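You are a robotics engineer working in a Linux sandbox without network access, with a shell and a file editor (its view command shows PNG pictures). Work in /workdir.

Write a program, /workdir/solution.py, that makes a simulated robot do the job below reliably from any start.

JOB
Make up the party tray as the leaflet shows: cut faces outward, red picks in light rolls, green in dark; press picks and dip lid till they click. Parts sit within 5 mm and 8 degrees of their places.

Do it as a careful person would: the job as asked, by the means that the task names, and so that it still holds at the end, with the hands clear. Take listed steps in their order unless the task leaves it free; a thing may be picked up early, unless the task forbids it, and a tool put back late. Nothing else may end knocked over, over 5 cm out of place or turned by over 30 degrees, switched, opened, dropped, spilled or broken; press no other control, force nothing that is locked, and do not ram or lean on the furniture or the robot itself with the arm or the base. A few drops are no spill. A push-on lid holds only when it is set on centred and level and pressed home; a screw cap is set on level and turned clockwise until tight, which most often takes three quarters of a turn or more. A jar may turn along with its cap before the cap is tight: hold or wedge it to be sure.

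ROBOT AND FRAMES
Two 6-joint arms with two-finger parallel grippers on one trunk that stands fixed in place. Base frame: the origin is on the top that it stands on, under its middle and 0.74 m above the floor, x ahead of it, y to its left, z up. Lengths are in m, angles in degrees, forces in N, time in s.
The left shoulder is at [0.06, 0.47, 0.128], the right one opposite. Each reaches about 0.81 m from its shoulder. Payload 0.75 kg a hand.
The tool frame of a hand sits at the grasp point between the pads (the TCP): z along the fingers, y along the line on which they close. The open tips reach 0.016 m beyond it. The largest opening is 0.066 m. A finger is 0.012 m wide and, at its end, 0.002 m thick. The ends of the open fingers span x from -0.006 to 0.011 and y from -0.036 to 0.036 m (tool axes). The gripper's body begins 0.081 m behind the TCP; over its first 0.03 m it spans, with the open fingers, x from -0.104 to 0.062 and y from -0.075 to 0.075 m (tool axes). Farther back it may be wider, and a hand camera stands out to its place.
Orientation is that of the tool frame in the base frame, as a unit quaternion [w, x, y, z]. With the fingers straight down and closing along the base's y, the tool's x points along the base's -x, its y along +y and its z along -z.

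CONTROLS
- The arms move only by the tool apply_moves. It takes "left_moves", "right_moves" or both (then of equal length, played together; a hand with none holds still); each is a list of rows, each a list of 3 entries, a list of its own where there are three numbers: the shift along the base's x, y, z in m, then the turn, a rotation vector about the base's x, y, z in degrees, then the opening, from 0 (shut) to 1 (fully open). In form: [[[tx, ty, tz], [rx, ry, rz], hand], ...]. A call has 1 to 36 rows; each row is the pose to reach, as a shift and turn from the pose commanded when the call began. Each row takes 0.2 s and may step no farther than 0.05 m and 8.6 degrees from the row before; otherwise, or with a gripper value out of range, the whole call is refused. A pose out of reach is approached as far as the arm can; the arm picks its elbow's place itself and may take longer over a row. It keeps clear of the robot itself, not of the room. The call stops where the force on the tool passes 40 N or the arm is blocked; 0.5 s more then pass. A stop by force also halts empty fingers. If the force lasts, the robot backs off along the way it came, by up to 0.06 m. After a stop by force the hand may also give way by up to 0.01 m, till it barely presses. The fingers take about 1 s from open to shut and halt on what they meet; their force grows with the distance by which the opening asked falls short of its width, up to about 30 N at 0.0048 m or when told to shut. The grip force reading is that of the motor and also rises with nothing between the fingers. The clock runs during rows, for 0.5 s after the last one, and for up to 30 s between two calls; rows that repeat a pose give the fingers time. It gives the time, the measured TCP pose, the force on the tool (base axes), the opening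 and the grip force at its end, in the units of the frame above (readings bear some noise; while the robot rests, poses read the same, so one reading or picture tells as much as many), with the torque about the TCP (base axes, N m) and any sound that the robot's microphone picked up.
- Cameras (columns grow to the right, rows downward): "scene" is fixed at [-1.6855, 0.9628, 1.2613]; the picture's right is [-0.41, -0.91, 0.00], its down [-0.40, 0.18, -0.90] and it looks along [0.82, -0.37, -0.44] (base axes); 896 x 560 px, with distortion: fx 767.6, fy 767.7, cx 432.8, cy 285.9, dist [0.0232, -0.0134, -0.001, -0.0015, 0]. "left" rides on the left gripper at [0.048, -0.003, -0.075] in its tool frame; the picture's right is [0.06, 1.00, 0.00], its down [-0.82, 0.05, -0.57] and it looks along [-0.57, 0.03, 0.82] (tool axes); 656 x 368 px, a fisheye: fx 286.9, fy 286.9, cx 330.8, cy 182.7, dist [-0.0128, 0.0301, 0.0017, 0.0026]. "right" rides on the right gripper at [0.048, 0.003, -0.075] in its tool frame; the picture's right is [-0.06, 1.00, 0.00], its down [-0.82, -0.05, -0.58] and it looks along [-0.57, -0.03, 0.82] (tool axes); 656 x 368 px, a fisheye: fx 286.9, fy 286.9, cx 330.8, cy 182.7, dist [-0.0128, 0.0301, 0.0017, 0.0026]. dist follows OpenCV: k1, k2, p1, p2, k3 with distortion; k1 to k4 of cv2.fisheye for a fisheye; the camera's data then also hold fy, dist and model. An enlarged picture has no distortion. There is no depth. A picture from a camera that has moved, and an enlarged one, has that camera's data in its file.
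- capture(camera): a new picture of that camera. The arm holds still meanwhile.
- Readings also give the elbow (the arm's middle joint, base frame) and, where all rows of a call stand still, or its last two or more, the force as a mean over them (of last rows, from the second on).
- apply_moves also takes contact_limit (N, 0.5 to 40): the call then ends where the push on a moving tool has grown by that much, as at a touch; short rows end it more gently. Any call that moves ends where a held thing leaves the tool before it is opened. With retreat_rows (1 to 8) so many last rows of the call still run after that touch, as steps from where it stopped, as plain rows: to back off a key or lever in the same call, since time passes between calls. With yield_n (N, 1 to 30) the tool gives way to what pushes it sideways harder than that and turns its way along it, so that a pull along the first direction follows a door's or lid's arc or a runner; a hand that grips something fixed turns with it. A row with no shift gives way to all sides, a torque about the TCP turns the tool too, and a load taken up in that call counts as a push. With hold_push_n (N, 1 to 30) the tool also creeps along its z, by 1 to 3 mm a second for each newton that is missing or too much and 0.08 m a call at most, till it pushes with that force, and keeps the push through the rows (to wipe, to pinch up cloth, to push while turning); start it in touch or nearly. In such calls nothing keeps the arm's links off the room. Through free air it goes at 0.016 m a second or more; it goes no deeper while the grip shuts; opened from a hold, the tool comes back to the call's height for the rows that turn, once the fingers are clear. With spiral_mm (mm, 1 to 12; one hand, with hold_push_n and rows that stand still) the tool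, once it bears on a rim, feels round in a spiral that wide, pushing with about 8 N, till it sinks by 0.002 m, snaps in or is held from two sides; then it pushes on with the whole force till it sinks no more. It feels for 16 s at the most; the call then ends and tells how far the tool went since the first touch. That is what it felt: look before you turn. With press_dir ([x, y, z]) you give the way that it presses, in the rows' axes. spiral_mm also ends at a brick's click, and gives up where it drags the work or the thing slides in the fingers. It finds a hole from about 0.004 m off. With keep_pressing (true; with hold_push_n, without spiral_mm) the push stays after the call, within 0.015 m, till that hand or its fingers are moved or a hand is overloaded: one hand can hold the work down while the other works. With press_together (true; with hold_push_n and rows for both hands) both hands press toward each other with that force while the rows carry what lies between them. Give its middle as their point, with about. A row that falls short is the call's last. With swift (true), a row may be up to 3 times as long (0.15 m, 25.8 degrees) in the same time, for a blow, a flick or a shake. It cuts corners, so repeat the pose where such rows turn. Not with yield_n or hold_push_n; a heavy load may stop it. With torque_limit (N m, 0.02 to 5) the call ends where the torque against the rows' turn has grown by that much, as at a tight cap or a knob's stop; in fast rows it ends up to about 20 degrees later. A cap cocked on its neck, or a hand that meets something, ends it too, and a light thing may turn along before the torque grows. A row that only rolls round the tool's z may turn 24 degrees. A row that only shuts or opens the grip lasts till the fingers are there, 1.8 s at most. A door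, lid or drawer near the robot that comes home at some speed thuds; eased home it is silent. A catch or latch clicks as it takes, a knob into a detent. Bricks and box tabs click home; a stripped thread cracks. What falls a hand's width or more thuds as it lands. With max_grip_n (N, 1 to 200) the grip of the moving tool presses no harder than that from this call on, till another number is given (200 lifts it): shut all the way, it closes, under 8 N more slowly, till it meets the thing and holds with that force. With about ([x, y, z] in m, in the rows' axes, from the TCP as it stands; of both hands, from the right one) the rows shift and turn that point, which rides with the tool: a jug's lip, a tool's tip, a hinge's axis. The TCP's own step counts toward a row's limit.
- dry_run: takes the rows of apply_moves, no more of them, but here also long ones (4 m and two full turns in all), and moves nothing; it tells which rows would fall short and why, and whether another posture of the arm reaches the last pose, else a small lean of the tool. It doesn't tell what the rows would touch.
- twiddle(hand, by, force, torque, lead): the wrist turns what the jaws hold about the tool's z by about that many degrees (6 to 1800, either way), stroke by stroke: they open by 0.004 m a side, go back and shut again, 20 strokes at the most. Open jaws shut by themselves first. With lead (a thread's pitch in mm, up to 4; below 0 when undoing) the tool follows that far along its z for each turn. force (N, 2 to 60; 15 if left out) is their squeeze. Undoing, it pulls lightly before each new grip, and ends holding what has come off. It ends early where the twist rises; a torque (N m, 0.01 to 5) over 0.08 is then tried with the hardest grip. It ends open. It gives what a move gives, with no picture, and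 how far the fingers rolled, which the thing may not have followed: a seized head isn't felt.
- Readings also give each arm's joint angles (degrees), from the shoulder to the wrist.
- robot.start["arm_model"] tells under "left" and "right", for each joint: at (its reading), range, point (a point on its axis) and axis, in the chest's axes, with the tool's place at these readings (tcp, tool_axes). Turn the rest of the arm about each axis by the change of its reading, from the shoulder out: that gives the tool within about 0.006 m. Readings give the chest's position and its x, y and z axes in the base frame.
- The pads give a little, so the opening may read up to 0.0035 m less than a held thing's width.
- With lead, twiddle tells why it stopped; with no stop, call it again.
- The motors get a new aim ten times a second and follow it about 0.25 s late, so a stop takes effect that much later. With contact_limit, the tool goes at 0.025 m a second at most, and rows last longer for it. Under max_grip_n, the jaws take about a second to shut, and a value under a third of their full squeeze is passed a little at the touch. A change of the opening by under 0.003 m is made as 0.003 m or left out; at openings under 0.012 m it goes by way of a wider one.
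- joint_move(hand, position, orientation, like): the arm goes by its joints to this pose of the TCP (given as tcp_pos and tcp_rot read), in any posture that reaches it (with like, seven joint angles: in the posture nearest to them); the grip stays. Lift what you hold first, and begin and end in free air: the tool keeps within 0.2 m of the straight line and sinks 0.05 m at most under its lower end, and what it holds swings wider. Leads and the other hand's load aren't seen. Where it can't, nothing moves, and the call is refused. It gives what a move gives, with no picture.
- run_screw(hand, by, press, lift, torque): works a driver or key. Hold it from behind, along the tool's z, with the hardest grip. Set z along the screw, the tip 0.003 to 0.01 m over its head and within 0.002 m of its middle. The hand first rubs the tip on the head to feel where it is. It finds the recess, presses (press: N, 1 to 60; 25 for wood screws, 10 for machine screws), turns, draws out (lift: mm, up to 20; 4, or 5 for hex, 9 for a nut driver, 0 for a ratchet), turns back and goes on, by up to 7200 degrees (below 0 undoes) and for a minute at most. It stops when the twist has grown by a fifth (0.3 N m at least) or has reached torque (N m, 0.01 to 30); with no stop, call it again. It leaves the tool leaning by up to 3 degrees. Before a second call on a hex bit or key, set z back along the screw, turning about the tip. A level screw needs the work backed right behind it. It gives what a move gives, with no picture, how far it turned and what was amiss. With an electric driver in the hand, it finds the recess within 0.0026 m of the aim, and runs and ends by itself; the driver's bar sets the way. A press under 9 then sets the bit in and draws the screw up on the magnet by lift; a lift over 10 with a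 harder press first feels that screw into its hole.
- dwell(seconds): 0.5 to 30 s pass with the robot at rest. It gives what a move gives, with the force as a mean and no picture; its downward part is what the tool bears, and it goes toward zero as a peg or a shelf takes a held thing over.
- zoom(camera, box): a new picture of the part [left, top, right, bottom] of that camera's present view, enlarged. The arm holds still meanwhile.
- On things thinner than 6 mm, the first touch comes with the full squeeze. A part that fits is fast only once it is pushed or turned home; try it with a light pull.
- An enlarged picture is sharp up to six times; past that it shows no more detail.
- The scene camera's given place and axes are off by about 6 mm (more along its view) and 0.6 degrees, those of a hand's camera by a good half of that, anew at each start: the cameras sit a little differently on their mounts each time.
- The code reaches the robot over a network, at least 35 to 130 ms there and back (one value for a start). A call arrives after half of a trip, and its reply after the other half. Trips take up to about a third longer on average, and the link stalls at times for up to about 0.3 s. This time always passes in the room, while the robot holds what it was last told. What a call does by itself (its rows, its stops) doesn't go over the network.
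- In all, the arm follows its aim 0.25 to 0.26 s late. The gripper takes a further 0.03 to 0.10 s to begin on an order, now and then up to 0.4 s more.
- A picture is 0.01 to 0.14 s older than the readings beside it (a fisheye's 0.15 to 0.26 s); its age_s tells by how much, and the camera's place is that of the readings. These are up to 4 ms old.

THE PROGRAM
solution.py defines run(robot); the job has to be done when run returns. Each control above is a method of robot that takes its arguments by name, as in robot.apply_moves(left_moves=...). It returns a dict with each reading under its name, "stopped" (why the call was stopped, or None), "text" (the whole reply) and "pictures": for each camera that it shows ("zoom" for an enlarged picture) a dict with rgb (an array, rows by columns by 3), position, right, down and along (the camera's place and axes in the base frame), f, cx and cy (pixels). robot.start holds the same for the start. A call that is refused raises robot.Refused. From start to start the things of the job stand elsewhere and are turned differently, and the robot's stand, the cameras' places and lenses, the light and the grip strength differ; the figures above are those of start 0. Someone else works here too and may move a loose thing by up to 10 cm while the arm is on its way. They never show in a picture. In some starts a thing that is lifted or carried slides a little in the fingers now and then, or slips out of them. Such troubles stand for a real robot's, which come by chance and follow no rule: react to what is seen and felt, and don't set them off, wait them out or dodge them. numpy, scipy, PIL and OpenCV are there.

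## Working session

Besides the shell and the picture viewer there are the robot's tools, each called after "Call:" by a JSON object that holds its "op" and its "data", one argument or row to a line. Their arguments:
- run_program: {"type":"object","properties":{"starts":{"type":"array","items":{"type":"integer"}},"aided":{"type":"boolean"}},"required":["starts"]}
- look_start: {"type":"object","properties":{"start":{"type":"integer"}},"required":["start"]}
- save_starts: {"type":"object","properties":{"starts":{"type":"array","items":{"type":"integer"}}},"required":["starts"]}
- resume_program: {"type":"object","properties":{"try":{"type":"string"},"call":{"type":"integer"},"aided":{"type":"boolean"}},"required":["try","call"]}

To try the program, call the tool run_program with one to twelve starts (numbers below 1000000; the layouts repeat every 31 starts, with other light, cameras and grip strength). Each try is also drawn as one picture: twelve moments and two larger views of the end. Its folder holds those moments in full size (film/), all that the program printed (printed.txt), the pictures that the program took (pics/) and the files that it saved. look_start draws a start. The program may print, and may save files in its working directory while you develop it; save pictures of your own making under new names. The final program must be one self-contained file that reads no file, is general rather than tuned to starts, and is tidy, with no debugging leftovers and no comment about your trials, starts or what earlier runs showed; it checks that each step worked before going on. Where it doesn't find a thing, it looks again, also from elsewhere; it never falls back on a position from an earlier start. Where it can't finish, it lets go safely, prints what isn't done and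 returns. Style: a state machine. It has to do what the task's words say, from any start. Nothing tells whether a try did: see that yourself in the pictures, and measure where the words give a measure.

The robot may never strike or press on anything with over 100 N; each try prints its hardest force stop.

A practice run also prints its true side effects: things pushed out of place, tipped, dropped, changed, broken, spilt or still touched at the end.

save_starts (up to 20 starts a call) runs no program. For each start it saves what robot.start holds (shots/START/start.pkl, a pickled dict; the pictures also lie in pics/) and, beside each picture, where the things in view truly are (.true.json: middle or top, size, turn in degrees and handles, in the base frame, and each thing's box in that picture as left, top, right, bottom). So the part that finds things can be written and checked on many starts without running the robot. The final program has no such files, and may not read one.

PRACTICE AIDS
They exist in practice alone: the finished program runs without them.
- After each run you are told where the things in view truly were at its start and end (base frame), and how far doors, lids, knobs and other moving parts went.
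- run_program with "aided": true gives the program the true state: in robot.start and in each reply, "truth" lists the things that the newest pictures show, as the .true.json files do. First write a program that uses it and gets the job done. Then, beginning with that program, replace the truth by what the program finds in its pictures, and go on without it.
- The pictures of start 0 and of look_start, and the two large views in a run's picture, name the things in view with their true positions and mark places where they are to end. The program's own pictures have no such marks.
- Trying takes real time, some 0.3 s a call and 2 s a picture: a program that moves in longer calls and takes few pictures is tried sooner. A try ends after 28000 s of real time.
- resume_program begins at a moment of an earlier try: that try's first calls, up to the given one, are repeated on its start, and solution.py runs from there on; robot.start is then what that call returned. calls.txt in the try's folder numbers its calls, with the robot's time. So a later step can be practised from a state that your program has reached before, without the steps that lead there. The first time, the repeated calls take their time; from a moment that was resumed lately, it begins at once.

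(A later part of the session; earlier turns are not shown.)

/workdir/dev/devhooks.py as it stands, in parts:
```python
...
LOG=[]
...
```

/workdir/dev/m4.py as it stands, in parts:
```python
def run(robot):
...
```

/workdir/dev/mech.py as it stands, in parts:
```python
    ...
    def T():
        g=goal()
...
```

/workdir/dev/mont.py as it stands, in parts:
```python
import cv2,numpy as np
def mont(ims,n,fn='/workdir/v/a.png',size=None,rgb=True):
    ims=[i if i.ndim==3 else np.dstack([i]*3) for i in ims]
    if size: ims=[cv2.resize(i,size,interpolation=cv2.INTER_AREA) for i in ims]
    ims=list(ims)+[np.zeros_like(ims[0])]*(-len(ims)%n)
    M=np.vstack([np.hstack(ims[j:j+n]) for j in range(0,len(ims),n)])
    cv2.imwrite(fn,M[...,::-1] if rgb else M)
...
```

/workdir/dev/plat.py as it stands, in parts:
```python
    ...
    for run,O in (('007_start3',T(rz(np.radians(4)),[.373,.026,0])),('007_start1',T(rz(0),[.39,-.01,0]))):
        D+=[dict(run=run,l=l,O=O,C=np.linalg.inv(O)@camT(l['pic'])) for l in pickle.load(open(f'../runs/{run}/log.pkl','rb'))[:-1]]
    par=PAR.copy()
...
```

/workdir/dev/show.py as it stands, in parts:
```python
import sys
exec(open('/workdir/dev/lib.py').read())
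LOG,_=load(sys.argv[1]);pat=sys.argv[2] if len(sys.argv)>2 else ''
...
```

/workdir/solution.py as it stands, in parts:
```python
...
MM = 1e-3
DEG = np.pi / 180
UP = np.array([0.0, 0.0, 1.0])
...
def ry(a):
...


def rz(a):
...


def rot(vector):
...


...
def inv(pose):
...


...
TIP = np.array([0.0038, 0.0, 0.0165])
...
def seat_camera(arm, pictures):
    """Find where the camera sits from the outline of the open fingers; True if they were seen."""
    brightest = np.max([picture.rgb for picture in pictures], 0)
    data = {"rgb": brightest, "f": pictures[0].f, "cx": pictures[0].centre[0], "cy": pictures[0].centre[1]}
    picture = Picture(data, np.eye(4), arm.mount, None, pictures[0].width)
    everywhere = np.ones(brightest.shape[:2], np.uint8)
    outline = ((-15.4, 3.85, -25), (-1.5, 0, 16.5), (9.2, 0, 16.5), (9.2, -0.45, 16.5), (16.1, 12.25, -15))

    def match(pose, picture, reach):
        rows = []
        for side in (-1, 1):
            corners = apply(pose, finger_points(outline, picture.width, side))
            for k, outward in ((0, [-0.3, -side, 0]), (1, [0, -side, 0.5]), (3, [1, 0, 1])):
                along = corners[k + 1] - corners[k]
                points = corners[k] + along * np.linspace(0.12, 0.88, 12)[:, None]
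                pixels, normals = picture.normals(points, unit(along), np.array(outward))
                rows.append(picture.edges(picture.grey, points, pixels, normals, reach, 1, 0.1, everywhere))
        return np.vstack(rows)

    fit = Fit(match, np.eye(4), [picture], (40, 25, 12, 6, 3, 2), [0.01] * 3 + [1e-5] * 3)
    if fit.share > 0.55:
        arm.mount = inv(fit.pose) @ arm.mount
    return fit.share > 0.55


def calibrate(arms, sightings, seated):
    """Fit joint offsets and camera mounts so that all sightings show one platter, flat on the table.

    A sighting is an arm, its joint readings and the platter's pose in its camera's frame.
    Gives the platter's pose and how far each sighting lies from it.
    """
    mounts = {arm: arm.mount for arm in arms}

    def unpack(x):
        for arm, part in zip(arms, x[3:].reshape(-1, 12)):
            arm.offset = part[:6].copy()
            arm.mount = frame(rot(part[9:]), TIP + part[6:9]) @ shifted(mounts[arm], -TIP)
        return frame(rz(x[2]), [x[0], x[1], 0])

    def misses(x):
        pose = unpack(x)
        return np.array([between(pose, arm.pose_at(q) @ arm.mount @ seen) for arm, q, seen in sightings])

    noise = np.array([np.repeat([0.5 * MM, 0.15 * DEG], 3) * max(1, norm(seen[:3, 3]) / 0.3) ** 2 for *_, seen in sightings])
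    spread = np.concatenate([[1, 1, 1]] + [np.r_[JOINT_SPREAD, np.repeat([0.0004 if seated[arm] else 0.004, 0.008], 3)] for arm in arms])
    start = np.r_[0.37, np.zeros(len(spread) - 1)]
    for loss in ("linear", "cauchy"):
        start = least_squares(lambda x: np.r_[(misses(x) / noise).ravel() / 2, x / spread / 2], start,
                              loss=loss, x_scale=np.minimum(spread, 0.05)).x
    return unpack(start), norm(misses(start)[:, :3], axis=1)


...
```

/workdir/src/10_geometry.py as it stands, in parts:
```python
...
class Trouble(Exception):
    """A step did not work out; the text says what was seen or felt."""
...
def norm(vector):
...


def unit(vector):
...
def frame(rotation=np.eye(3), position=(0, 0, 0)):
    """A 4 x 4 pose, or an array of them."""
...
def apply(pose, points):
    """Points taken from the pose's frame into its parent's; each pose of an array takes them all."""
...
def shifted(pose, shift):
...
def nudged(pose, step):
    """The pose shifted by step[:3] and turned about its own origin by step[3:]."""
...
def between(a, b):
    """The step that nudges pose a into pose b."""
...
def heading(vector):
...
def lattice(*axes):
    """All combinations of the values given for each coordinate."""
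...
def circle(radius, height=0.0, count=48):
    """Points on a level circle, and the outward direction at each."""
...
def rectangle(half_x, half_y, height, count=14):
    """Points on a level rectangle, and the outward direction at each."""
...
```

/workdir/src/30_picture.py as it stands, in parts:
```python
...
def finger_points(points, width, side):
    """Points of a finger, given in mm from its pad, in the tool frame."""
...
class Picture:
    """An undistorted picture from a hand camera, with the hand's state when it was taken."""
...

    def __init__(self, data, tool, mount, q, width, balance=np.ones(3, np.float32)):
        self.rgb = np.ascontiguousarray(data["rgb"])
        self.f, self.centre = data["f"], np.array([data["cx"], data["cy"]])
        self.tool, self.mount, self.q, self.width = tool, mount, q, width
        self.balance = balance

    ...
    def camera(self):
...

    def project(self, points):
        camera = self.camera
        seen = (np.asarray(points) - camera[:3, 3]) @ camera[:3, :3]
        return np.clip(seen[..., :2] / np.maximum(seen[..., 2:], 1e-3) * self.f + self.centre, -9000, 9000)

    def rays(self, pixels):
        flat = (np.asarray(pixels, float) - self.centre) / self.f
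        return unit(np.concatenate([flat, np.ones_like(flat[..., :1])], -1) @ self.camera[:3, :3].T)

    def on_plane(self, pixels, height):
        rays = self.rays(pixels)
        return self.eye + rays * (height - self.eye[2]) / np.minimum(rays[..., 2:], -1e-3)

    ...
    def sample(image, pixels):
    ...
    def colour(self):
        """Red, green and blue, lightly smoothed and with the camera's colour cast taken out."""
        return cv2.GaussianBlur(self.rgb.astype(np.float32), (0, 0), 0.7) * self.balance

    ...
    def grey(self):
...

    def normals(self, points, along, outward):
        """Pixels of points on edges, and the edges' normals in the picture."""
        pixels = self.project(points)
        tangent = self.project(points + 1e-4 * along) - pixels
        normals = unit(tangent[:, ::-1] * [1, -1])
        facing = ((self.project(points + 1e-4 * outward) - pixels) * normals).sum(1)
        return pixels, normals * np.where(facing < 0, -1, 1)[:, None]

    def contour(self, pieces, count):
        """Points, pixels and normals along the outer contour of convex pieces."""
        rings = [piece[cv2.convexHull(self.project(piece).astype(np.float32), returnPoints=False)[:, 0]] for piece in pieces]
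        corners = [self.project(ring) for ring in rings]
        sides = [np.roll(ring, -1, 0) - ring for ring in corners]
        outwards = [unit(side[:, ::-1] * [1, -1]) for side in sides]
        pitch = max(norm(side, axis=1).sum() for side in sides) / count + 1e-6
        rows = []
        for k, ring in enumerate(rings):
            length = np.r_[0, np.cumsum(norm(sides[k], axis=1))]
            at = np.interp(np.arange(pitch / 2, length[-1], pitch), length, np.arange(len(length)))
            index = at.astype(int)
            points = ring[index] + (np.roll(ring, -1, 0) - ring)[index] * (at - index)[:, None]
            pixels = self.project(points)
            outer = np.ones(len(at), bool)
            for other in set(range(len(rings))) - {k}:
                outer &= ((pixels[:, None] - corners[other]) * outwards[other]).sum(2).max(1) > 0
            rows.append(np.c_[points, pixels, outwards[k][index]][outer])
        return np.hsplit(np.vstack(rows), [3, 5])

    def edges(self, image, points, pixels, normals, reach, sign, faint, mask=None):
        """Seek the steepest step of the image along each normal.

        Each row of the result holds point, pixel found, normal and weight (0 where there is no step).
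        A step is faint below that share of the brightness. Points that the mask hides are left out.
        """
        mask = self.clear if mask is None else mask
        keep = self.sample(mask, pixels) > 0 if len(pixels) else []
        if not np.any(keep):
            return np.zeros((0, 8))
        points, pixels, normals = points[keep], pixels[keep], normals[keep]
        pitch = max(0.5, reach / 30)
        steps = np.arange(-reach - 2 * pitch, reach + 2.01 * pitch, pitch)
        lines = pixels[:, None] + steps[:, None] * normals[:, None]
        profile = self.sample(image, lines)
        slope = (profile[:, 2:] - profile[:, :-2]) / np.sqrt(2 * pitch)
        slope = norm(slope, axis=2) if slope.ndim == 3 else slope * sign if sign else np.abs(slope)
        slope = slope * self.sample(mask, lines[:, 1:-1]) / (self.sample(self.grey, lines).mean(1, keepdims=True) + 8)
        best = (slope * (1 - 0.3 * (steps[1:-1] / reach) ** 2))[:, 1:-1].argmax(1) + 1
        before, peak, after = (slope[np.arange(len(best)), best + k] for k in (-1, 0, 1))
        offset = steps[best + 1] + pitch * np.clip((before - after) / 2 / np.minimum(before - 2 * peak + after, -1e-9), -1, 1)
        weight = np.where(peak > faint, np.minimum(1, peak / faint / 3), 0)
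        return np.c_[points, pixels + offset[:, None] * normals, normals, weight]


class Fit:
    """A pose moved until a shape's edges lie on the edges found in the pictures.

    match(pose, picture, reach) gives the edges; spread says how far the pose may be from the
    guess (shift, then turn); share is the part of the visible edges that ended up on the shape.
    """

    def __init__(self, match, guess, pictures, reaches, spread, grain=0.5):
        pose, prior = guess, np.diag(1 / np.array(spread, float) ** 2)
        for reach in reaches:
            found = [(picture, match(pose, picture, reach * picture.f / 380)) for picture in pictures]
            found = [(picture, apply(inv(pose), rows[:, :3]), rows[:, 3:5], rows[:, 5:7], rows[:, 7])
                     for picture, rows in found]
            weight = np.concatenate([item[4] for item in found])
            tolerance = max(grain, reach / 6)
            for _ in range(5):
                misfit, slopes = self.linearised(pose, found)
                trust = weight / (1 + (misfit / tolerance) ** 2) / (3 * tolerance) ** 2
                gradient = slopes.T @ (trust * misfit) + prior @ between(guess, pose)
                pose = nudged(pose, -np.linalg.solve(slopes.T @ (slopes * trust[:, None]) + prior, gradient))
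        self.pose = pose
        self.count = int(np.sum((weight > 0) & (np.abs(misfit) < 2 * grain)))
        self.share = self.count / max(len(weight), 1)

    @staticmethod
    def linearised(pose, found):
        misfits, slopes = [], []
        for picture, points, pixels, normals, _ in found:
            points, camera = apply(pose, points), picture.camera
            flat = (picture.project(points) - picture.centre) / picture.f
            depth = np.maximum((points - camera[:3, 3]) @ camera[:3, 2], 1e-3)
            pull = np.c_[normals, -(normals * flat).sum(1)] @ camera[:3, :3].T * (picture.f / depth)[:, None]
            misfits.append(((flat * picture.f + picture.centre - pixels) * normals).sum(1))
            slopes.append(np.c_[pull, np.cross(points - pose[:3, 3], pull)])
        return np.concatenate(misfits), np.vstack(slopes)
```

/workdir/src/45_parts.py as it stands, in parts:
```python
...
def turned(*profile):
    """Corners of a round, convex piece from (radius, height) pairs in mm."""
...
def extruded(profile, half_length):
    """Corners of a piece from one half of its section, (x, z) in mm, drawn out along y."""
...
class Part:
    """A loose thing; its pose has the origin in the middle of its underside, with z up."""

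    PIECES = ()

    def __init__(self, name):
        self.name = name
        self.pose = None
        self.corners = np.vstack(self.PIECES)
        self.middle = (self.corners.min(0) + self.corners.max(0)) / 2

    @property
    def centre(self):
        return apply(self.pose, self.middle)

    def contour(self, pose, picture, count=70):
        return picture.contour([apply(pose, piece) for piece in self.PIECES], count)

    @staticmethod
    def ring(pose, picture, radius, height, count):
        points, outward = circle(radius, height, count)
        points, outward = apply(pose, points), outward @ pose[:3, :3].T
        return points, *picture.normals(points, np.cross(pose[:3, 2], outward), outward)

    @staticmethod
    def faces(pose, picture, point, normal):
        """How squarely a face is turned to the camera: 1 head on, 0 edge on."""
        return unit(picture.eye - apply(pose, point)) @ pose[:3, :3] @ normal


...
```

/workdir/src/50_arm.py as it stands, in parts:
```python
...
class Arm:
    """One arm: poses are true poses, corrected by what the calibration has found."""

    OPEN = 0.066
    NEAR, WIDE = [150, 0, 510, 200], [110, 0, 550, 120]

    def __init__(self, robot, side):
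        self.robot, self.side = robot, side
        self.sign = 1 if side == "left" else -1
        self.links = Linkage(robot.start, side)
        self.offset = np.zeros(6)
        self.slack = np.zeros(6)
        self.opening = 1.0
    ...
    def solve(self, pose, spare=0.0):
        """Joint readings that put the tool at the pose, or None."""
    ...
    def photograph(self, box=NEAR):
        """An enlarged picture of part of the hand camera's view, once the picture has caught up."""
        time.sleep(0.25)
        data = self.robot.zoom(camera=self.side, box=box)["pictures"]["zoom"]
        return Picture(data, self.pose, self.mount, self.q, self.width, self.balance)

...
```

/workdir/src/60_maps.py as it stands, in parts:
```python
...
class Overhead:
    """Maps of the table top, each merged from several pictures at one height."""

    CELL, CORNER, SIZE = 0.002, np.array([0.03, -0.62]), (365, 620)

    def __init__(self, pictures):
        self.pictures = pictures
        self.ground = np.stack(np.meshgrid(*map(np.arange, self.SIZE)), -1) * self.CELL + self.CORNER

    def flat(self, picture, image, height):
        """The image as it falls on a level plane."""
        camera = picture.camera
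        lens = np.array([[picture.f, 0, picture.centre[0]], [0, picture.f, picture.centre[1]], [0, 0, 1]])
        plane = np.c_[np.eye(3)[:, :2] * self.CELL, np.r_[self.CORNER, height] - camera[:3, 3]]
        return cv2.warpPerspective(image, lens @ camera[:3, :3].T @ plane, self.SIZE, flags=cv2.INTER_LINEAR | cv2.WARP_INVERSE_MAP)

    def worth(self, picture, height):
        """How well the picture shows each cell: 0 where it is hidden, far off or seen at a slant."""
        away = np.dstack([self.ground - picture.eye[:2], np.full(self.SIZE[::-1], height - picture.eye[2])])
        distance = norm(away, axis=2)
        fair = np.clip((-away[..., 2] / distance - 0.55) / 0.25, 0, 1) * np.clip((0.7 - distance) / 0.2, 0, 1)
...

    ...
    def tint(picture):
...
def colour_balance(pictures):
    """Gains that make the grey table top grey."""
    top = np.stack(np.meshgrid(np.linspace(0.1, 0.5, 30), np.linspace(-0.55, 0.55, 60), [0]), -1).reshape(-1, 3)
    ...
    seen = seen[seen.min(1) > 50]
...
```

```bash
cd /workdir && python3 - <<'E'
s=open('dev/src_old/30_picture.py').read()
a=s.index('    def __init__(self, data, tool');b=s.index('    def project(self')
s=s[:a]+'''    def __init__(self, arm, rgb, f, centre):
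        self.arm, self.q, self.width = arm, arm.q, arm.width
        self.rgb, self.f, self.centre = np.ascontiguousarray(rgb), f, np.array(centre)
        self.register()

    def register(self):
        """Place the picture by the arm's present calibration."""
        self.tool = self.arm.pose_at(self.q)
        self.camera = self.tool @ self.arm.mount
        self.eye = self.camera[:3, 3]

    def depth(self, points):
        return (points - self.eye) @ self.camera[:3, 2]

'''+s[b:]
a=s.index('    def project(self');b=s.index('    @staticmethod\n    def sample')
s=s[:a]+'''    def project(self, points):
        seen = (np.asarray(points) - self.eye) @ self.camera[:3, :3]
        return np.clip(seen[..., :2] / np.maximum(seen[..., 2:], 1e-3) * self.f + self.centre, -9000, 9000)

    def scale(self, point):
        """Pixels to a metre at that point."""
        return self.f / max(self.depth(point), 0.02)

    def read(self, image, points):
        return self.sample(image, self.project(points))

'''+s[b:]
s=s.replace("* self.balance","* self.arm.balance")
s=s.replace("norm(side, axis=1)","norm(side)").replace("norm(sides[k], axis=1)","norm(sides[k])").replace("norm(slope, axis=2)","norm(slope)")
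s=s.replace('''reach, sign, faint, mask=None):''','''reach, sign, faint, mask):''').replace('''        mask = self.clear if mask is None else mask
''','')
s=s.replace('''    def normals(self, points''','''    def tint(self, more, less):
        """By how much one colour channel outweighs another, as a logarithm."""
        return np.log((self.colour[..., more] + 8) / (self.colour[..., less] + 8))

    def normals(self, points''')
a=s.index('class Fit:')
s=s[:a]+'''class Fit:
    """A pose moved until a shape's edges lie on the edges found in the pictures.

    match(pose, picture, reach) gives the edges. Spread says how far the hub may be from the guess
    (along the base's axes) and how far the shape may be turned (about its own axes). Share is the
    part of the visible edges that ended up on the shape.
    """

    def __init__(self, match, guess, pictures, reaches, spread, grain=0.6, hub=(0, 0, 0)):
        hub = frame(position=hub)
        pose = guess = guess @ hub
        whiten = np.diag(1 / np.array(spread, float))
        whiten[3:, 3:] = whiten[3:, 3:] @ guess[:3, :3].T
        prior = whiten.T @ whiten
        self.count = self.share = 0
        for reach in reaches if pictures else ():
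            found = [(picture, match(pose @ inv(hub), picture, reach * picture.f / 380)) for picture in pictures]
            found = [(picture, apply(inv(pose), rows[:, :3]), rows[:, 3:5], rows[:, 5:7], rows[:, 7])
                     for picture, rows in found]
            weight = np.concatenate([item[4] for item in found])
            tolerance = max(grain, reach / 6)
            for _ in range(4):
                misfit, slopes = self.linearised(pose, found)
                trust = weight / (1 + (misfit / tolerance) ** 2) / (3 * tolerance) ** 2
                gradient = slopes.T @ (trust * misfit) + prior @ between(guess, pose)
                pose = nudged(pose, -np.linalg.solve(slopes.T @ (slopes * trust[:, None]) + prior, gradient))
            self.count = int(np.sum((weight > 0) & (np.abs(misfit) < 2 * grain)))
            self.share = self.count / max(len(weight), 25)
        self.pose = pose @ inv(hub)

    @staticmethod
    def linearised(pose, found):
        misfits, slopes = [], []
        for picture, points, pixels, normals, _ in found:
            points = apply(pose, points)
            flat = (picture.project(points) - picture.centre) / picture.f
            zoom = picture.f / np.maximum(picture.depth(points), 1e-3)
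            pull = np.c_[normals, -(normals * flat).sum(1)] @ picture.camera[:3, :3].T * zoom[:, None]
            misfits.append(((flat * picture.f + picture.centre - pixels) * normals).sum(1))
            slopes.append(np.c_[pull, np.cross(points - pose[:3, 3], pull)])
        return np.concatenate(misfits), np.vstack(slopes)


'''
open('src/30_picture.py','w').write(s)
E
rm src/60_maps.py src/40_platter.py
cat > src/35_overhead.py <<'E'
# ---------------------------------------------------- the table from above

class Grid:
    """Square cells over the table top; a map's rows run along y and its columns along x."""

    CELL, CORNER, SIZE = 0.002, np.array([-0.06, -0.62]), (420, 620)
    GROUND = np.stack(np.meshgrid(*map(np.arange, SIZE)), -1) * CELL + CORNER

    def cells(self, points):
        """Row and column of the cell under each point."""
        index = np.clip(np.rint((points[..., :2] - self.CORNER) / self.CELL).astype(int), 0, np.array(self.SIZE) - 1)
        return index[..., 1], index[..., 0]

    def disc(self, radius):
        offsets = np.arange(-int(radius / self.CELL + 0.01), int(radius / self.CELL + 0.01) + 1) * self.CELL
        return (np.hypot(offsets, offsets[:, None]) <= radius + 1e-4).astype(np.float32)


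class Overhead(Grid):
    """Maps of the table top, each merged from several pictures at one height."""

    def __init__(self, masks):
        self.masks = masks
        self.worths = {}
        for picture in masks:
            away = np.dstack([self.GROUND - picture.eye[:2], np.full(self.SIZE[::-1], 0.03 - picture.eye[2])])
            distance = norm(away)
            fair = np.clip((-away[..., 2] / distance - 0.55) / 0.25, 0, 1) * np.clip((0.7 - distance) / 0.2, 0, 1)
            self.worths[picture] = np.float32(fair * (away @ picture.camera[:3, 2] > 0))

    def flat(self, picture, image, height):
        """The image as it falls on a level plane."""
        lens = np.array([[picture.f, 0, picture.centre[0]], [0, picture.f, picture.centre[1]], [0, 0, 1]])
        plane = np.c_[np.eye(3)[:, :2] * self.CELL, np.r_[self.CORNER, height] - picture.eye]
        return cv2.warpPerspective(image, lens @ picture.camera[:3, :3].T @ plane, self.SIZE,
                                   flags=cv2.INTER_LINEAR | cv2.WARP_INVERSE_MAP)

    def worth(self, picture, height):
        """How well the picture shows each cell: 0 where it is hidden, far off or seen at a slant."""
        return self.worths[picture] * self.flat(picture, self.masks[picture], height)

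    def patches(self, marks, heights, radius):
        """For each height, how fully a level disc is marked in all the pictures that see it."""
        disc = self.disc(radius) / self.disc(radius).sum()
        marked = {picture: marks(picture) for picture in self.masks}
        scores = {}
        for height in heights:
            worths = {picture: self.worth(picture, height) for picture in marked}
            total = sum(worths[picture] * self.flat(picture, image, height) for picture, image in marked.items())
            scores[height] = cv2.filter2D(total, -1, disc) / (cv2.filter2D(sum(worths.values()), -1, disc) + 0.1)
        return scores

    def rings(self, heights, inner, outer):
        """For each height, how nearly the edges round a cell run in a circle between those radii."""
        band = self.disc(outer)
        offsets = np.arange(len(band)) - len(band) // 2
        spoke = offsets + 1j * offsets[:, None]
        kernel = band * (np.abs(spoke) * self.CELL > inner) * np.exp(2j * np.angle(spoke))
        kernel /= np.abs(kernel).sum()
        scores = {}
        for height in heights:
            total = weight = 0
            for picture in self.masks:
                worth = cv2.erode(self.worth(picture, height), np.ones((7, 7)))
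                flat = np.log(cv2.GaussianBlur(self.flat(picture, picture.grey, height), (0, 0), 0.7) + 8)
                slope = cv2.Sobel(flat, -1, 1, 0) + 1j * cv2.Sobel(flat, -1, 0, 1)
                total = total + worth * slope ** 2 / (np.abs(slope) ** 2 + 0.1 ** 2)
                weight = weight + worth
            score = sum(cv2.filter2D(np.float32(part(total)), -1, np.float32(part(kernel))) for part in (np.real, np.imag))
            scores[height] = score / (cv2.filter2D(weight, -1, np.float32(np.abs(kernel))) + 0.2)
        return scores

    def peaks(self, scores, least, apart, count):
        """The best points of those maps that lie over the table, no two of them nearer than apart."""
        stack = np.array(list(scores.values()))
        score = stack.max(0) * (np.abs(self.GROUND - [0.39, 0]) < [0.36, 0.58]).all(2)
        for _ in range(count):
            cell = np.unravel_index(score.argmax(), score.shape)
            if score[cell] < least:
                return
            yield np.r_[self.GROUND[cell], list(scores)[stack[:, cell[0], cell[1]].argmax()]]
            score[norm(self.GROUND - self.GROUND[cell]) < apart] = 0


E
cat > src/40_things.py <<'E'
# ------------------------------------------------------------------ things

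class Thing:
    """Something made of convex pieces; its pose follows the base that it is attached to."""

    PIECES = ()
    HUB = np.zeros(3)

    def __init__(self, name):
        self.name = name
        self.base = self.local = None

    @property
    def pose(self):
        return self.local if self.base is None else self.base.pose @ self.local

    @pose.setter
    def pose(self, pose):
        self.local = pose if self.base is None else inv(self.base.pose) @ pose

    def attach(self, base):
        pose, self.base = self.pose, base
        self.pose = pose

    @property
    def centre(self):
        return apply(self.pose, self.HUB)

    def solids(self):
        return [apply(self.pose, piece) for piece in self.PIECES]

    def fit(self, guess, masks, reaches, spread, grain=0.6, **options):
        """Fit the shape to the pictures, given with a mask of where each may show it."""
        return Fit(lambda pose, picture, reach: self.match(pose, picture, reach, masks[picture], **options),
                   guess, list(masks), reaches, spread, grain, self.HUB)

    @staticmethod
    def line(pose, picture, points, outward, normal=UP):
        """Points, pixels and normals of an edge that lies in the plane with that normal."""
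        points, along, outward = apply(pose, points), np.cross(normal, outward) @ pose[:3, :3].T, outward @ pose[:3, :3].T
        return points, *picture.normals(points, along, outward)


class Fixture(Thing):
    """A large, flat thing that is lighter (SHADE 1) or darker (-1) than what lies round its rim."""

    RIM, NORMAL, SHADE = None, UP, 1

    def sweep(self, masks, places):
        """Of the places (x, y, yaw), the pose whose rim shows the best step in brightness."""
        poses = frame(rz(places[:, 2]), places * [1, 1, 0])
        inside, outside = (apply(poses, self.RIM[0] + self.RIM[1] * side * 0.009) for side in (-1, 1))
        score = 0
        for picture, mask in masks.items():
            image = np.dstack([np.log(picture.grey + 8), mask])
            within, without = picture.read(image, inside), picture.read(image, outside)
            step = np.clip(self.SHADE * (within - without)[..., 0], -0.15, 0.15)
            score = score + (step * (within[..., 1] * without[..., 1] > 0.99)).sum(1)
        return poses[np.argmax(score)]

    def match(self, pose, picture, reach, mask):
        return picture.edges(picture.grey, *self.line(pose, picture, *self.RIM, self.NORMAL), reach, 0, 0.02, mask)

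    def locate(self, masks, places):
        fit = self.fit(self.sweep(masks, places), masks, (12, 8, 6, 4, 3), [0.02, 0.02, 1e-4, 1e-4, 1e-4, 0.1], 1.0)
        self.pose = fit.pose
        return fit


class Board(Fixture):
    """A cutting board; one of the two carries the rack for the picks."""

    RIM = rectangle(0.16, 0.14, 0.01)
    PIECES = (extruded(((160, 0), (160, 10)), 140),)
    RACK = extruded(((15, 10), (15, 32)), 126) + [0.1155, 0, 0]


class Leaflet(Fixture):
    """The leaflet leans back from its lower edge, which is its y axis."""

    SLOPE = ry(-54.1 * DEG)
    RIM = tuple(part @ SLOPE.T for SLOPE in [SLOPE] for part in (rectangle(0.163, 0.21, 0)[0] + [0.163, 0, 0], rectangle(1, 1, 0)[1]))
    NORMAL = SLOPE[:, 2]
    PIECES = (np.array([(x, y, z) for x, z in ((-0.002, 0), (0.19, 0.268), (0.2, 0)) for y in (-0.21, 0.21)]),)


def pocket_walls():
    """Points and outward directions along both shoulders of the platter's ring and pocket walls."""
    walls = [(points, outward * side) for side, (points, outward) in ((-1, circle(0.0215, 0.0095)), (1, circle(0.0258, 0.0103)))]
    along = np.linspace(-0.021, 0.021, 7)[:, None]
    for pocket, quarter in product(turns(6), range(4)):
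        out, side = rz(pocket + quarter * np.pi / 2).T[:2]
        for facing, span in zip((-1, 1), (0.0283, 0.0318) if quarter % 2 else (0.027, 0.0306)):
            walls.append((rz(pocket) @ [0.088, 0, 0.0074] + span * out + along * side, np.tile(facing * out, (7, 1))))
    return tuple(np.vstack(part) for part in zip(*walls))


class Platter(Fixture):
    """The platter; its x axis points to the far pocket, and pocket k lies at k * 60 degrees."""

    RADIUS, FLOOR, POCKET = 0.146, 0.0035, 0.088
    RIM, SHADE = circle(RADIUS, 0.0145, 96), -1
    CREST, EDGE, WALLS = circle(0.1408, 0.016, 96), circle(0.128, FLOOR, 96), pocket_walls()
    PIECES = (turned((146, 0), (146, 3.5)), turned((26, 0), (26, 10)),
              *(np.array([rz(turn + side * 7.5 * DEG) @ [r, 0, z] for side in (-1, 1) for r, z in
                          ((0.128, 0.003), (0.141, 0.016), (0.147, 0.016), (0.147, 0))]) for turn in turns(24)),
              *(apply(frame(rz(pocket)) @ frame(rz(quarter), [0.088, 0, 0]), extruded(((2.5, 0), (2.5, 9.5)), 31) + [0.0295, 0, 0])
                for pocket in turns(6) for quarter in turns(4)))

    def match(self, pose, picture, reach, mask, detail=4):
        """Edges found for the outer rim, its crest, the edge of the floor and the pocket walls."""
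        edges = ((self.RIM, 1, 0.1, -9, 0.9), (self.CREST, 0, 0.04, -9, 9),
                 (self.EDGE, 0, 0.04, -9, 0.8), (self.WALLS, -1, 0.04, 0.2, 9))
        eye, rows = apply(inv(pose), picture.eye), []
        for (points, outward), sign, faint, least, most in edges[:detail]:
            facing = ((eye - points) * outward).sum(1) / (eye - points)[:, 2]
            shown = (facing > least) & (facing < most)
            rows.append(picture.edges(picture.grey, *self.line(pose, picture, points[shown], outward[shown]), reach, sign, faint, mask))
        return np.vstack(rows)

    def find(self, masks, near, spread):
        """Fit the platter from a rough guess: first its rim, then its turn, then all its edges."""
        around = np.arange(-0.15, 0.15, 0.006)
        start = self.sweep(masks, lattice(near[0, 3] + around, near[1, 3] + around, [heading(near[:3, 0])]))
        start = self.fit(start, masks, (25, 15, 8, 4, 3), spread, detail=1).pose
        fits = [self.fit(start @ frame(rz(turn)), masks, (6, 4), spread) for turn in np.arange(-28, 30, 4) * DEG]
        fits = [self.fit(fit.pose, masks, (6, 5, 4, 3, 2, 1.5), spread, 0.4) for fit in sorted(fits, key=lambda fit: -fit.count)[:3]]
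        return max(fits, key=lambda fit: fit.count)


E
cat > src/55_calibration.py <<'E'
# ------------------------------------------------------------- calibration

def seat_camera(arm, pictures):
    """Find where the camera sits from the outline of the open fingers; True if they were seen."""
    picture = Picture(arm, np.max([picture.rgb for picture in pictures], 0), pictures[0].f, pictures[0].centre)
    everywhere = np.ones(picture.rgb.shape[:2], np.uint8)
    outline = ((-15.4, 3.85, -25), (-1.5, 0, 16.5), (9.2, 0, 16.5), (9.2, -0.45, 16.5), (16.1, 12.25, -15))

    def match(pose, picture, reach):
        rows = []
        for side in (-1, 1):
            corners = apply(pose, finger_points(outline, picture.width, side))
            for k, outward in ((0, [-0.3, -side, 0]), (1, [0, -side, 0.5]), (3, [1, 0, 1])):
                along = corners[k + 1] - corners[k]
                points = corners[k] + along * np.linspace(0.12, 0.88, 12)[:, None]
                pixels, normals = picture.normals(points, unit(along), pose[:3, :3] @ outward)
                rows.append(picture.edges(picture.grey, points, pixels, normals, reach, 1, 0.1, everywhere))
        return np.vstack(rows)

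    fit = Fit(match, picture.tool, [picture], (40, 25, 12, 6, 3, 2), [0.01] * 3 + [1e-5] * 3, 0.5)
    if fit.share > 0.55:
        arm.mount = inv(fit.pose) @ picture.camera
    return fit.share > 0.55


def colour_balance(pictures):
    """Gains that make the grey table top grey."""
    top = lattice(np.linspace(0.1, 0.5, 30), np.linspace(-0.55, 0.55, 60), [0])
    seen = np.vstack([picture.read(picture.rgb, top) * picture.read(picture.clear, top)[:, None] for picture in pictures])
    seen = np.float32(seen[seen.min(1) > 50])
    return np.median(seen.mean(1, keepdims=True) / seen, 0)


def fit_joints(sightings, mounts):
    """Fit joint offsets and camera mounts so that all sightings show one platter, flat on the table.

    A sighting is a picture and the platter's pose in its camera's frame. Each arm's mount is given
    with how far it may be off. Gives the platter's pose and how far each sighting lies from it.
    """
    def unpack(x):
        for (arm, (mount, _)), part in zip(mounts.items(), x[3:].reshape(-1, 12)):
            arm.offset = part[:6].copy()
            arm.mount = frame(rot(part[9:]), Arm.TIP + part[6:9]) @ shifted(mount, -Arm.TIP)
        return frame(rz(x[2]), [x[0], x[1], 0])

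    def misses(x):
        pose = unpack(x)
        return np.array([between(pose, picture.arm.pose_at(picture.q) @ picture.arm.mount @ seen) for picture, seen in sightings])

    noise = np.array([np.repeat([0.5 * MM, 0.15 * DEG], 3) * max(1, norm(seen[:3, 3]) / 0.3) ** 2 for _, seen in sightings])
    joints = np.array([1.5, 0.6, 0.8, 3, 3, 4]) * DEG
    spread = np.concatenate([[1, 1, 1]] + [np.r_[joints, np.repeat([doubt, 0.008], 3)] for _, doubt in mounts.values()])
    x = np.r_[0.37, np.zeros(len(spread) - 1)]
    for loss in ("linear", "cauchy"):
        x = least_squares(lambda x: np.r_[(misses(x) / noise).ravel(), x / spread] / 2, x, loss=loss, x_scale=np.minimum(spread, 0.05)).x
    return unpack(x), norm(misses(x)[:, :3])


def calibrate(platter, pictures):
    """Calibrate both arms from their pictures of the platter, and place the platter and the pictures."""
    mounts = {}
    for arm in {picture.arm.side: picture.arm for picture in pictures}.values():
        own = [picture for picture in pictures if picture.arm is arm]
        doubt = 0.0004 if seat_camera(arm, own) else 0.004
        for picture in own:
            picture.register()
        mounts[arm], arm.balance = (arm.mount, doubt), colour_balance(own)
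    ahead = frame(position=[0.37, 0, 0])
    views = [picture for picture in pictures if picture.read(picture.clear, apply(ahead, platter.CREST[0])).mean() > 0.5]
    fits = [platter.find({view: view.clear}, ahead, [0.05] * 3 + [0.1, 0.1, 0.2]) for view in views]
    for _ in range(2):
        sightings = [(view, inv(view.camera) @ fit.pose) for view, fit in zip(views, fits) if fit.share > 0.4]
        if any(sum(view.arm is arm for view, _ in sightings) < 3 for arm in mounts):
            raise Trouble("the platter is not seen well enough to calibrate the arms")
        platter.pose, misses = fit_joints(sightings, mounts)
        for picture in pictures:
            picture.register()
        fits = [platter.fit(platter.pose, {view: view.clear}, (8, 6, 4, 3, 2, 1.5), [0.01] * 3 + [0.04] * 3, 0.4) for view in views]
    if np.median(misses) > 3 * MM:
        raise Trouble("the pictures of the platter do not agree")
    return misses


E
python3 - <<'E'
s=open('/workdir/src/50_arm.py').read()
s=s.replace("""    OPEN = 0.066
""","""    OPEN, TIP = 0.066, np.array([0.0038, 0.0, 0.0165])
""")
s=s.replace("return Picture(data, self.pose, self.mount, self.q, self.width, self.balance)",'return Picture(self, data["rgb"], data["f"], (data["cx"], data["cy"]))')
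open('/workdir/src/50_arm.py','w').write(s)
E
cat > dev/lib.py <<'E'
import glob,pickle,sys,os
for _f in sorted(glob.glob('/workdir/src/[0-9]*.py')): exec(compile(open(_f).read(),_f,'exec'))
sys.path.insert(0,'/workdir/dev');sys.path.insert(0,'/workdir')
from mont import mont,scat
np.set_printoptions(suppress=True,linewidth=190,precision=3)
def mmdeg(e): return np.r_[e[:3]/MM,e[3:]/DEG].round(1)
def load(run):
    g=sorted(glob.glob(f'/workdir/runs/{run}*'))[0]
    return pickle.load(open(g+'/log.pkl','rb'))
class Still:
    def __init__(s,l): s.q,s.width,s.mount,s.balance,s.side=l['q'],l['width'],l['mount'],l.get('balance',np.ones(3,np.float32)),l['side'];s.tool=l['camera']@inv(l['mount'])
    def pose_at(s,q): return s.tool
def pic(l,arm=None):
    d=l['pic'];rgb=cv2.imdecode(np.frombuffer(d['rgb'],np.uint8),1)
    if arm: arm.q,arm.width=l['q'],l['width']
    return Picture(arm or Still(l),rgb,d['f'],(d['cx'],d['cy']))
def gam(im,g=.7): return (255*(im/255.)**g).astype(np.uint8)
def dots(im,uv,col=(255,0,0),r=1):
    for u in uv: cv2.circle(im,(int(u[0]*8),int(u[1]*8)),int(r*8),col,-1,cv2.LINE_AA,3)
    return im
def contour(im,mask,col=(0,255,0)):
    cv2.drawContours(im,cv2.findContours(mask.astype(np.uint8),cv2.RETR_LIST,cv2.CHAIN_APPROX_NONE)[0],-1,col,1);return im
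show=lambda m:np.ascontiguousarray((np.clip(m,0,1)*255).astype(np.uint8).swapaxes(0,1)[::-1,::-1])
def mosaic(pics,h=.005):
    O=Overhead({p:p.clear for p in pics});W=[O.worth(p,h) for p in pics]
    return sum(O.flat(p,p.colour,h)*w[...,None] for p,w in zip(pics,W))/(sum(W)[...,None]+1e-3)
from lay import things as _things
def truth(i):
    cwd=os.getcwd();os.chdir('/workdir');t=_things(i%31);os.chdir(cwd);return t
class FakeRobot:
    def __init__(s,st): s.start=st
def survey(run):
    fn=f'/workdir/dev/cache/{run}.pkl';LOG,st=load(run)
    arms={s:Arm(FakeRobot(st),s) for s in('left','right')};pics=[pic(l,arms[l['side']]) for l in LOG if l['tag']=='survey'][:16]
    pl=Platter('platter')
    if not os.path.exists(fn):
        t0=time.time();miss=calibrate(pl,pics)
        t=[t for t in truth(int(run.split('start')[1])) if 'platter' in t['name']][0]
        print(run,(miss*1e3).round(1),mmdeg(between(frame(rz((t['yaw']+90)*DEG),np.array(t['centre'])*[1,1,0]),pl.pose))[[0,1,5]],round(time.time()-t0))
        for a in arms.values(): print('   ',(a.offset/DEG).round(1),(a.mount[:3,3]*1e3).round(1),a.balance)
        pickle.dump((pl.pose,{s:(a.offset,a.mount,a.balance) for s,a in arms.items()}),open(fn,'wb'))
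    pl.pose,c=pickle.load(open(fn,'rb'))
    for s,a in arms.items(): a.offset,a.mount,a.balance=c[s]
    for p in pics: p.register()
    return arms,pics,pl
E
mv src/45_parts.py dev/45_old.py; rm dev/cache/*; cat > dev/t1.py <<'E'
exec(open('/workdir/dev/lib.py').read())
ims=[]
for i in(0,1,6,8,12,16,23,26):
    arms,pics,pl=survey(f'013_start{i}');t=time.time();M={p:p.clear for p in pics}
    im=show(mosaic(pics,.01)/255);G=Grid()
    for th,places in((Board('l'),lattice(np.arange(.27,.44,.008),np.arange(.2,.45,.008),np.arange(-15,16,3)*DEG)),(Board('r'),lattice(np.arange(.27,.44,.008),-np.arange(.2,.45,.008),np.arange(-15,16,3)*DEG)),(Leaflet('f'),lattice(np.arange(.5,.62,.008),np.arange(-.15,.15,.008),np.arange(-6,7,3)*DEG))):
        f=th.locate(M,places);print(i,th.name,round(f.share,2),f.count,mmdeg(between(np.eye(4),f.pose))[[0,1,5]],round(time.time()-t,1))
        r,c=G.cells(apply(f.pose,th.RIM[0]));dots(im,np.c_[619-r,419-c],(255,0,0),1.5)
    print('    ',[(t['name'],t['centre'],t['yaw']+90) for t in truth(i) if t['name'][:3] in('cut','lea')])
    ims.append(im)
mont(ims,3)
E
python3 dev/t1.py
```

```text
013_start0 [1.9 0.2 1.  1.  0.5 0.3 3.3 0.2 0.7 0.5 0.5 0.1] [-2.8 -0.1  0.1] 2
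    [ 0.3  0.1 -0.3 -0.2  1.9 -0.2] [ 45.1  -1.4 -75.5] [1.028 0.974 1.   ]
    [ 1.8  0.1 -0.2 -3.7 -0.6 -1.2] [ 49.1   2.7 -78.6] [0.982 0.983 1.038]
0 l 0.83 293 [329.5 313.1   3.4] 0.8
0 r 0.88 310 [ 326.3 -332.2    3.7] 1.3
0 f 0.72 180 [553.3 -14.5   0.7] 1.5
     [('cutting board', [0.334, 0.314, 0.005], 3.0), ('leaflet', [0.649, -0.015, 0.133], 0.0)]
013_start1 [4.5 0.5 1.5 0.8 1.5 0.2 4.8 0.1 0.8 1.  0.1 0.3] [-2.8 -4.2  0. ] 3
    [ 0.6  0.3 -0.8 -2.   1.6  2. ] [ 47.7  -4.3 -75.3] [0.971 0.992 1.039]
    [ 0.9 -0.1  0.6 -3.1  0.4  1.1] [ 49.3   5.2 -80.6] [0.963 0.986 1.055]
1 l 0.9 326 [362.9 314.8  -2.6] 0.7
1 r 0.87 328 [ 359.4 -325.6    0.8] 1.3
1 f 0.68 168 [555.9  -0.6   0.1] 1.5
     [('cutting board', [0.365, 0.319, 0.005], -3.0)]
013_start6 [1.6 0.2 1.4 1.2 0.7 0.5 3.1 0.1 1.1 0.7 0.6 0.3] [ 0.7 -4.   0. ] 3
    [ 0.  -0.  -0.4 -1.6 -0.7  5.3] [ 48.4  -2.7 -77.3] [0.979 0.981 1.043]
    [-0.1 -0.2  0.2 -0.8  0.6  2.4] [ 50.7   1.3 -76.2] [0.974 0.974 1.057]
6 l 0.89 298 [341.4 358.2  -5.2] 0.8
6 r 0.78 307 [ 295.7 -295.5    3.2] 1.3
6 f 0.69 175 [558.7  37.4   0. ] 1.5
     [('cutting board', [0.358, -0.289, 0.016], 4.0), ('cutting board', [0.339, 0.364, 0.005], -5.0), ('leaflet', [0.651, 0.051, 0.133], 1.0)]
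013_start8 [3.1 0.2 1.6 0.6 0.9 0.3 2.8 0.1 0.8 0.7 0.8 0.4] [ 5.  -3.   0.2] 2
    [ 1.3 -0.  -0.2 -3.8 -1.   4. ] [ 52.3   2.1 -80.7] [0.962 0.989 1.053]
    [ 0.2 -0.2 -0.  -1.  -1.   3.6] [ 51.8   4.  -76.4] [1.006 0.986 1.008]
8 l 0.83 313 [344.8 326.8  -0.5] 0.8
8 r 0.93 365 [ 359.6 -313.4   -0.2] 1.3
8 f 0.73 200 [561.6 -13.4   0. ] 1.5
     [('cutting board', [0.356, -0.312, 0.016], 0.0)]
013_start12 [4.8 0.4 1.3 1.4 0.9 0.3 2.4 0.3 1.3 0.9 1.3 0.7] [-4.  -2.  -0.4] 3
    [ 0.5 -0.3  0.2 -2.2  0.6  3.7] [ 53.9  -5.5 -76.9] [1.021 0.971 1.01 ]
    [-1.2 -0.2 -0.3  2.6  2.9  6. ] [ 44.6   1.6 -66.9] [0.966 0.985 1.053]
12 l 0.81 314 [348.6 309.4   5.2] 0.7
12 r 0.9 342 [ 322.5 -334.4    4.9] 1.2
12 f 0.7 179 [556.1  -9.2   1.3] 1.4
     [('cutting board', [0.33, -0.334, 0.016], 5.0)]
013_start16 [3.9 0.6 1.4 7.1 1.3 0.8 1.6 0.2 1.2 0.7 0.4 0.6] [4.7 4.8 0.5] 2
    [ 0.6 -0.1  0.   0.5  0.5  1.7] [ 49.1   0.5 -77.8] [0.942 0.993 1.074]
    [-0.1 -0.3  0.1  2.2 -2.4  4.4] [ 47.9   6.  -78. ] [0.986 0.98  1.036]
16 l 0.82 345 [371.8 284.3   2. ] 0.7
16 r 0.84 241 [ 311.4 -399.2   -5.5] 1.2
16 f 0.74 197 [561.9 -56.8   0.4] 1.4
     [('cutting board', [0.364, -0.41, 0.016], -6.0)]
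013_start23 [1.6 0.2 0.7 0.8 0.5 0.1 0.3 0.2 0.4 0.9 0.3 0.4] [ 4.2  1.9 -0.2] 2
    [-0.9 -0.1  0.4  2.8 -2.  -1.5] [ 51.   -4.  -78.4] [0.958 0.984 1.064]
    [-0.4 -0.1 -0.1  1.4 -1.2  2.3] [ 52.4   2.7 -74.3] [0.919 0.998 1.1  ]
23 l 0.93 406 [375.7 259.    2. ] 0.7
23 r 0.89 283 [ 329.1 -391.6   10.9] 1.2
23 f 0.71 188 [561.3 -61.1   0. ] 1.4
     [('cutting board', [0.372, 0.257, 0.005], 2.0)]
013_start26 [4.2 0.3 0.4 1.1 0.4 0.5 1.7 0.1 0.4 0.6 0.5 0.2] [ 3.  -3.1 -0.7] 2
    [-0.7  0.2 -0.   0.5 -2.1  2.4] [ 47.2  -0.4 -73. ] [0.985 0.985 1.031]
    [-0.6 -0.2  0.3  0.2  0.2  0.9] [ 41.6   4.2 -65.1] [0.979 0.985 1.037]
26 l 0.78 286 [367.9 311.2   1.8] 0.7
26 r 0.89 331 [ 326.7 -320.9    1.8] 1.2
26 f 0.71 186 [559.8 -15.3  -0.6] 1.4
     [('cutting board', [0.328, -0.319, 0.016], 3.0)]
```

View /workdir/v/a.png

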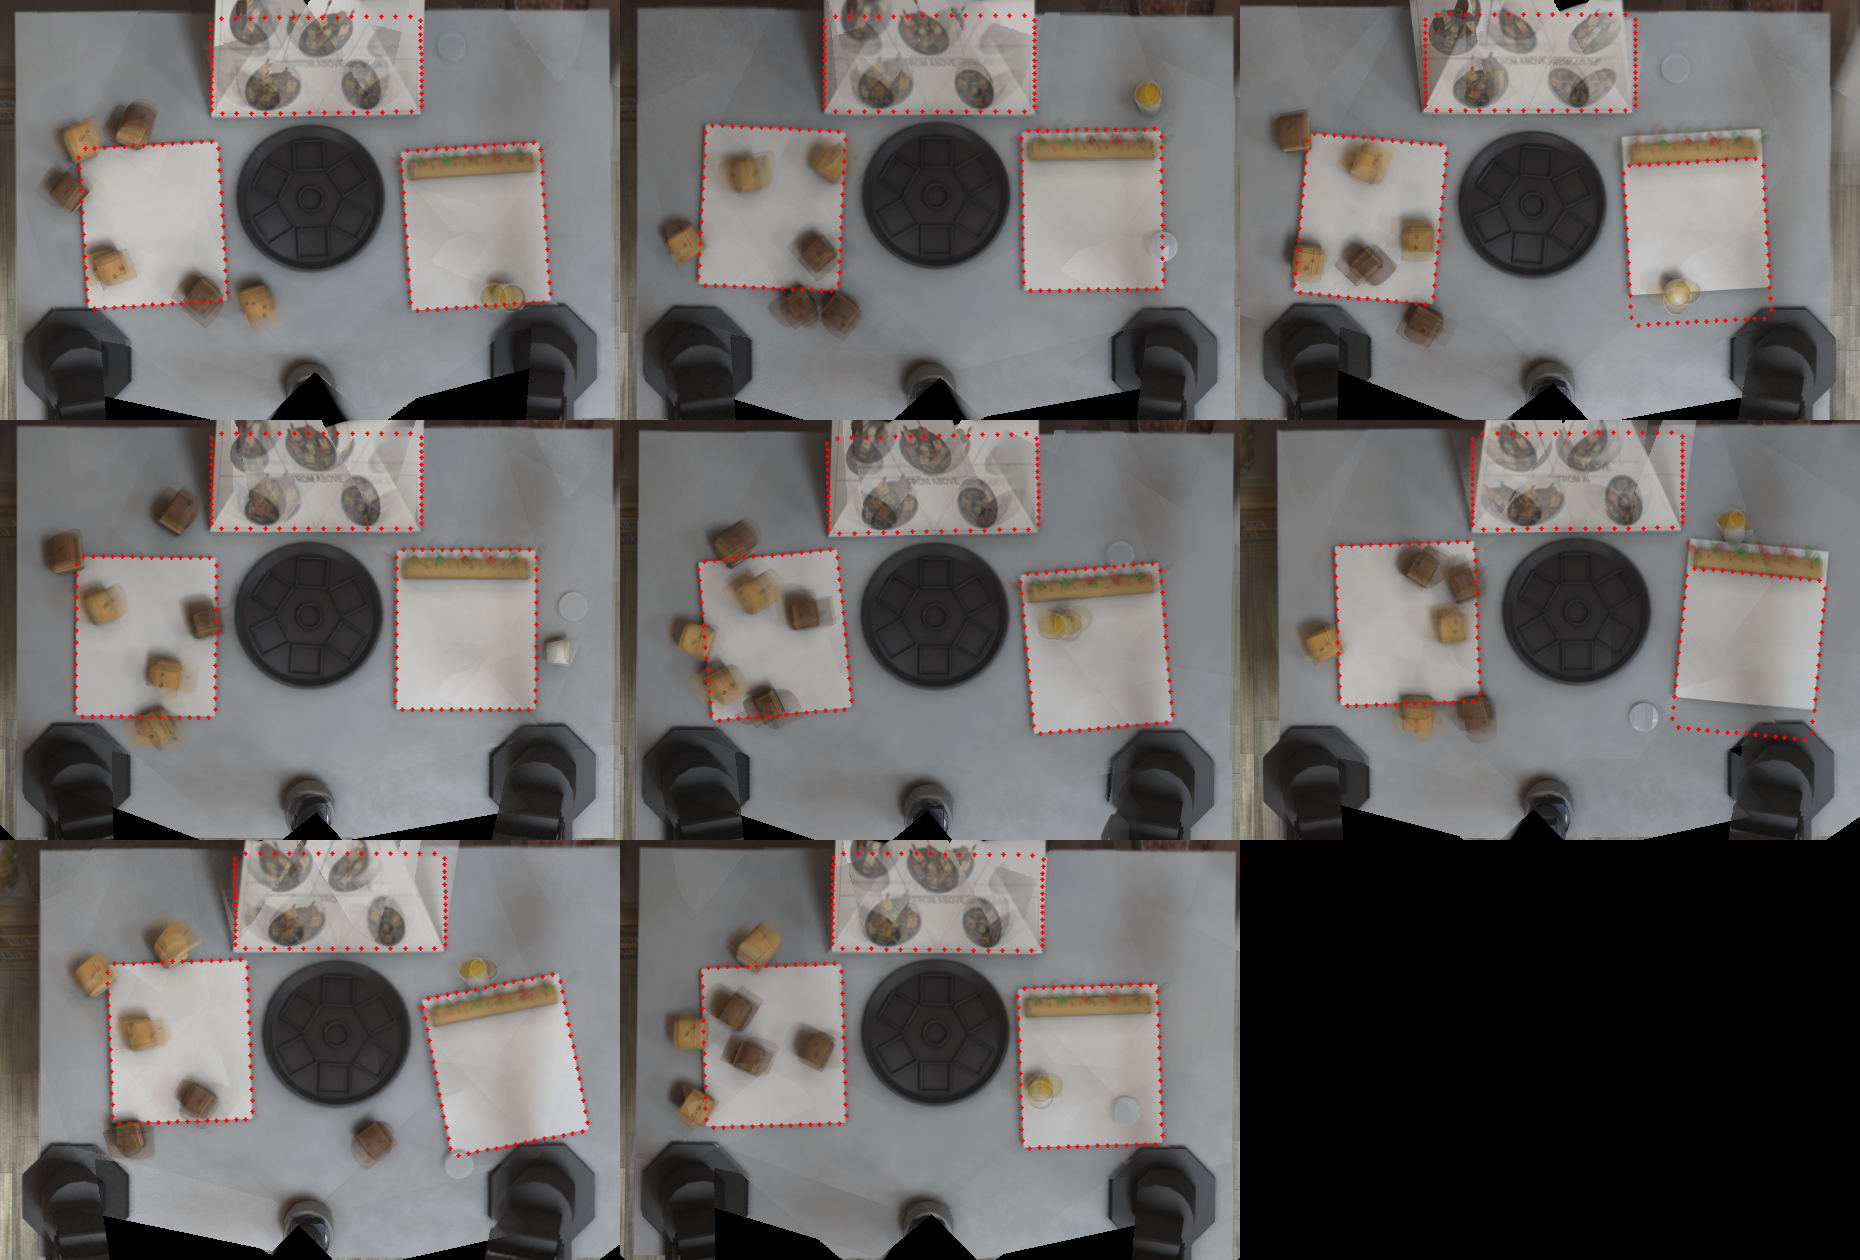

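```bash
cd /workdir && cat > dev/t2.py <<'E'
exec(open('/workdir/dev/lib.py').read())
ims=[]
for i in(8,26):
    arms,pics,pl=survey(f'013_start{i}');M={p:p.clear for p in pics};th=Board('r');th.locate(M,lattice(np.arange(.27,.44,.008),-np.arange(.2,.45,.008),np.arange(-15,16,3)*DEG))
    g=lattice(np.arange(.17,.07,-.0004),np.arange(.15,-.15,-.0004),[.032]).reshape(250,750,3)
    for p in (pics[8],pics[9],pics[12]):
        im=gam(p.read(p.rgb,apply(th.pose,g)))
        for x in(.1005,.1305): cv2.line(im,(0,int((.17-x)/.0004)),(30,int((.17-x)/.0004)),(255,0,0));cv2.line(im,(360,int((.17-x)/.0004)),(390,int((.17-x)/.0004)),(255,0,0))
        for y in(-.126,.126): cv2.line(im,(int((.15-y)/.0004),0),(int((.15-y)/.0004),110),(255,0,0))
        ims.append(im)
mont(ims,2)
# leaflet, seen square on
ims=[]
for i in(0,1,6,8,12,16,23,26):
    arms,pics,pl=survey(f'013_start{i}');M={p:p.clear for p in pics};th=Leaflet('f');th.locate(M,lattice(np.arange(.5,.62,.008),np.arange(-.15,.15,.008),np.arange(-6,7,3)*DEG))
    g=(lattice(np.arange(.34,-.02,-.0008),np.arange(.22,-.22,-.0008),[0])@Leaflet.SLOPE.T).reshape(451,550,3) if 0 else (lattice(np.linspace(.34,-.02,400),np.linspace(.22,-.22,480),[0])@Leaflet.SLOPE.T).reshape(400,480,3)
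    p=max(pics,key=lambda p:p.read(p.clear,apply(th.pose,g)).sum());ims.append(gam(p.read(p.rgb,apply(th.pose,g))))
mont(ims,4,fn='/workdir/v/b.png')
E
python3 dev/t2.py
```

```text
(no output)
```

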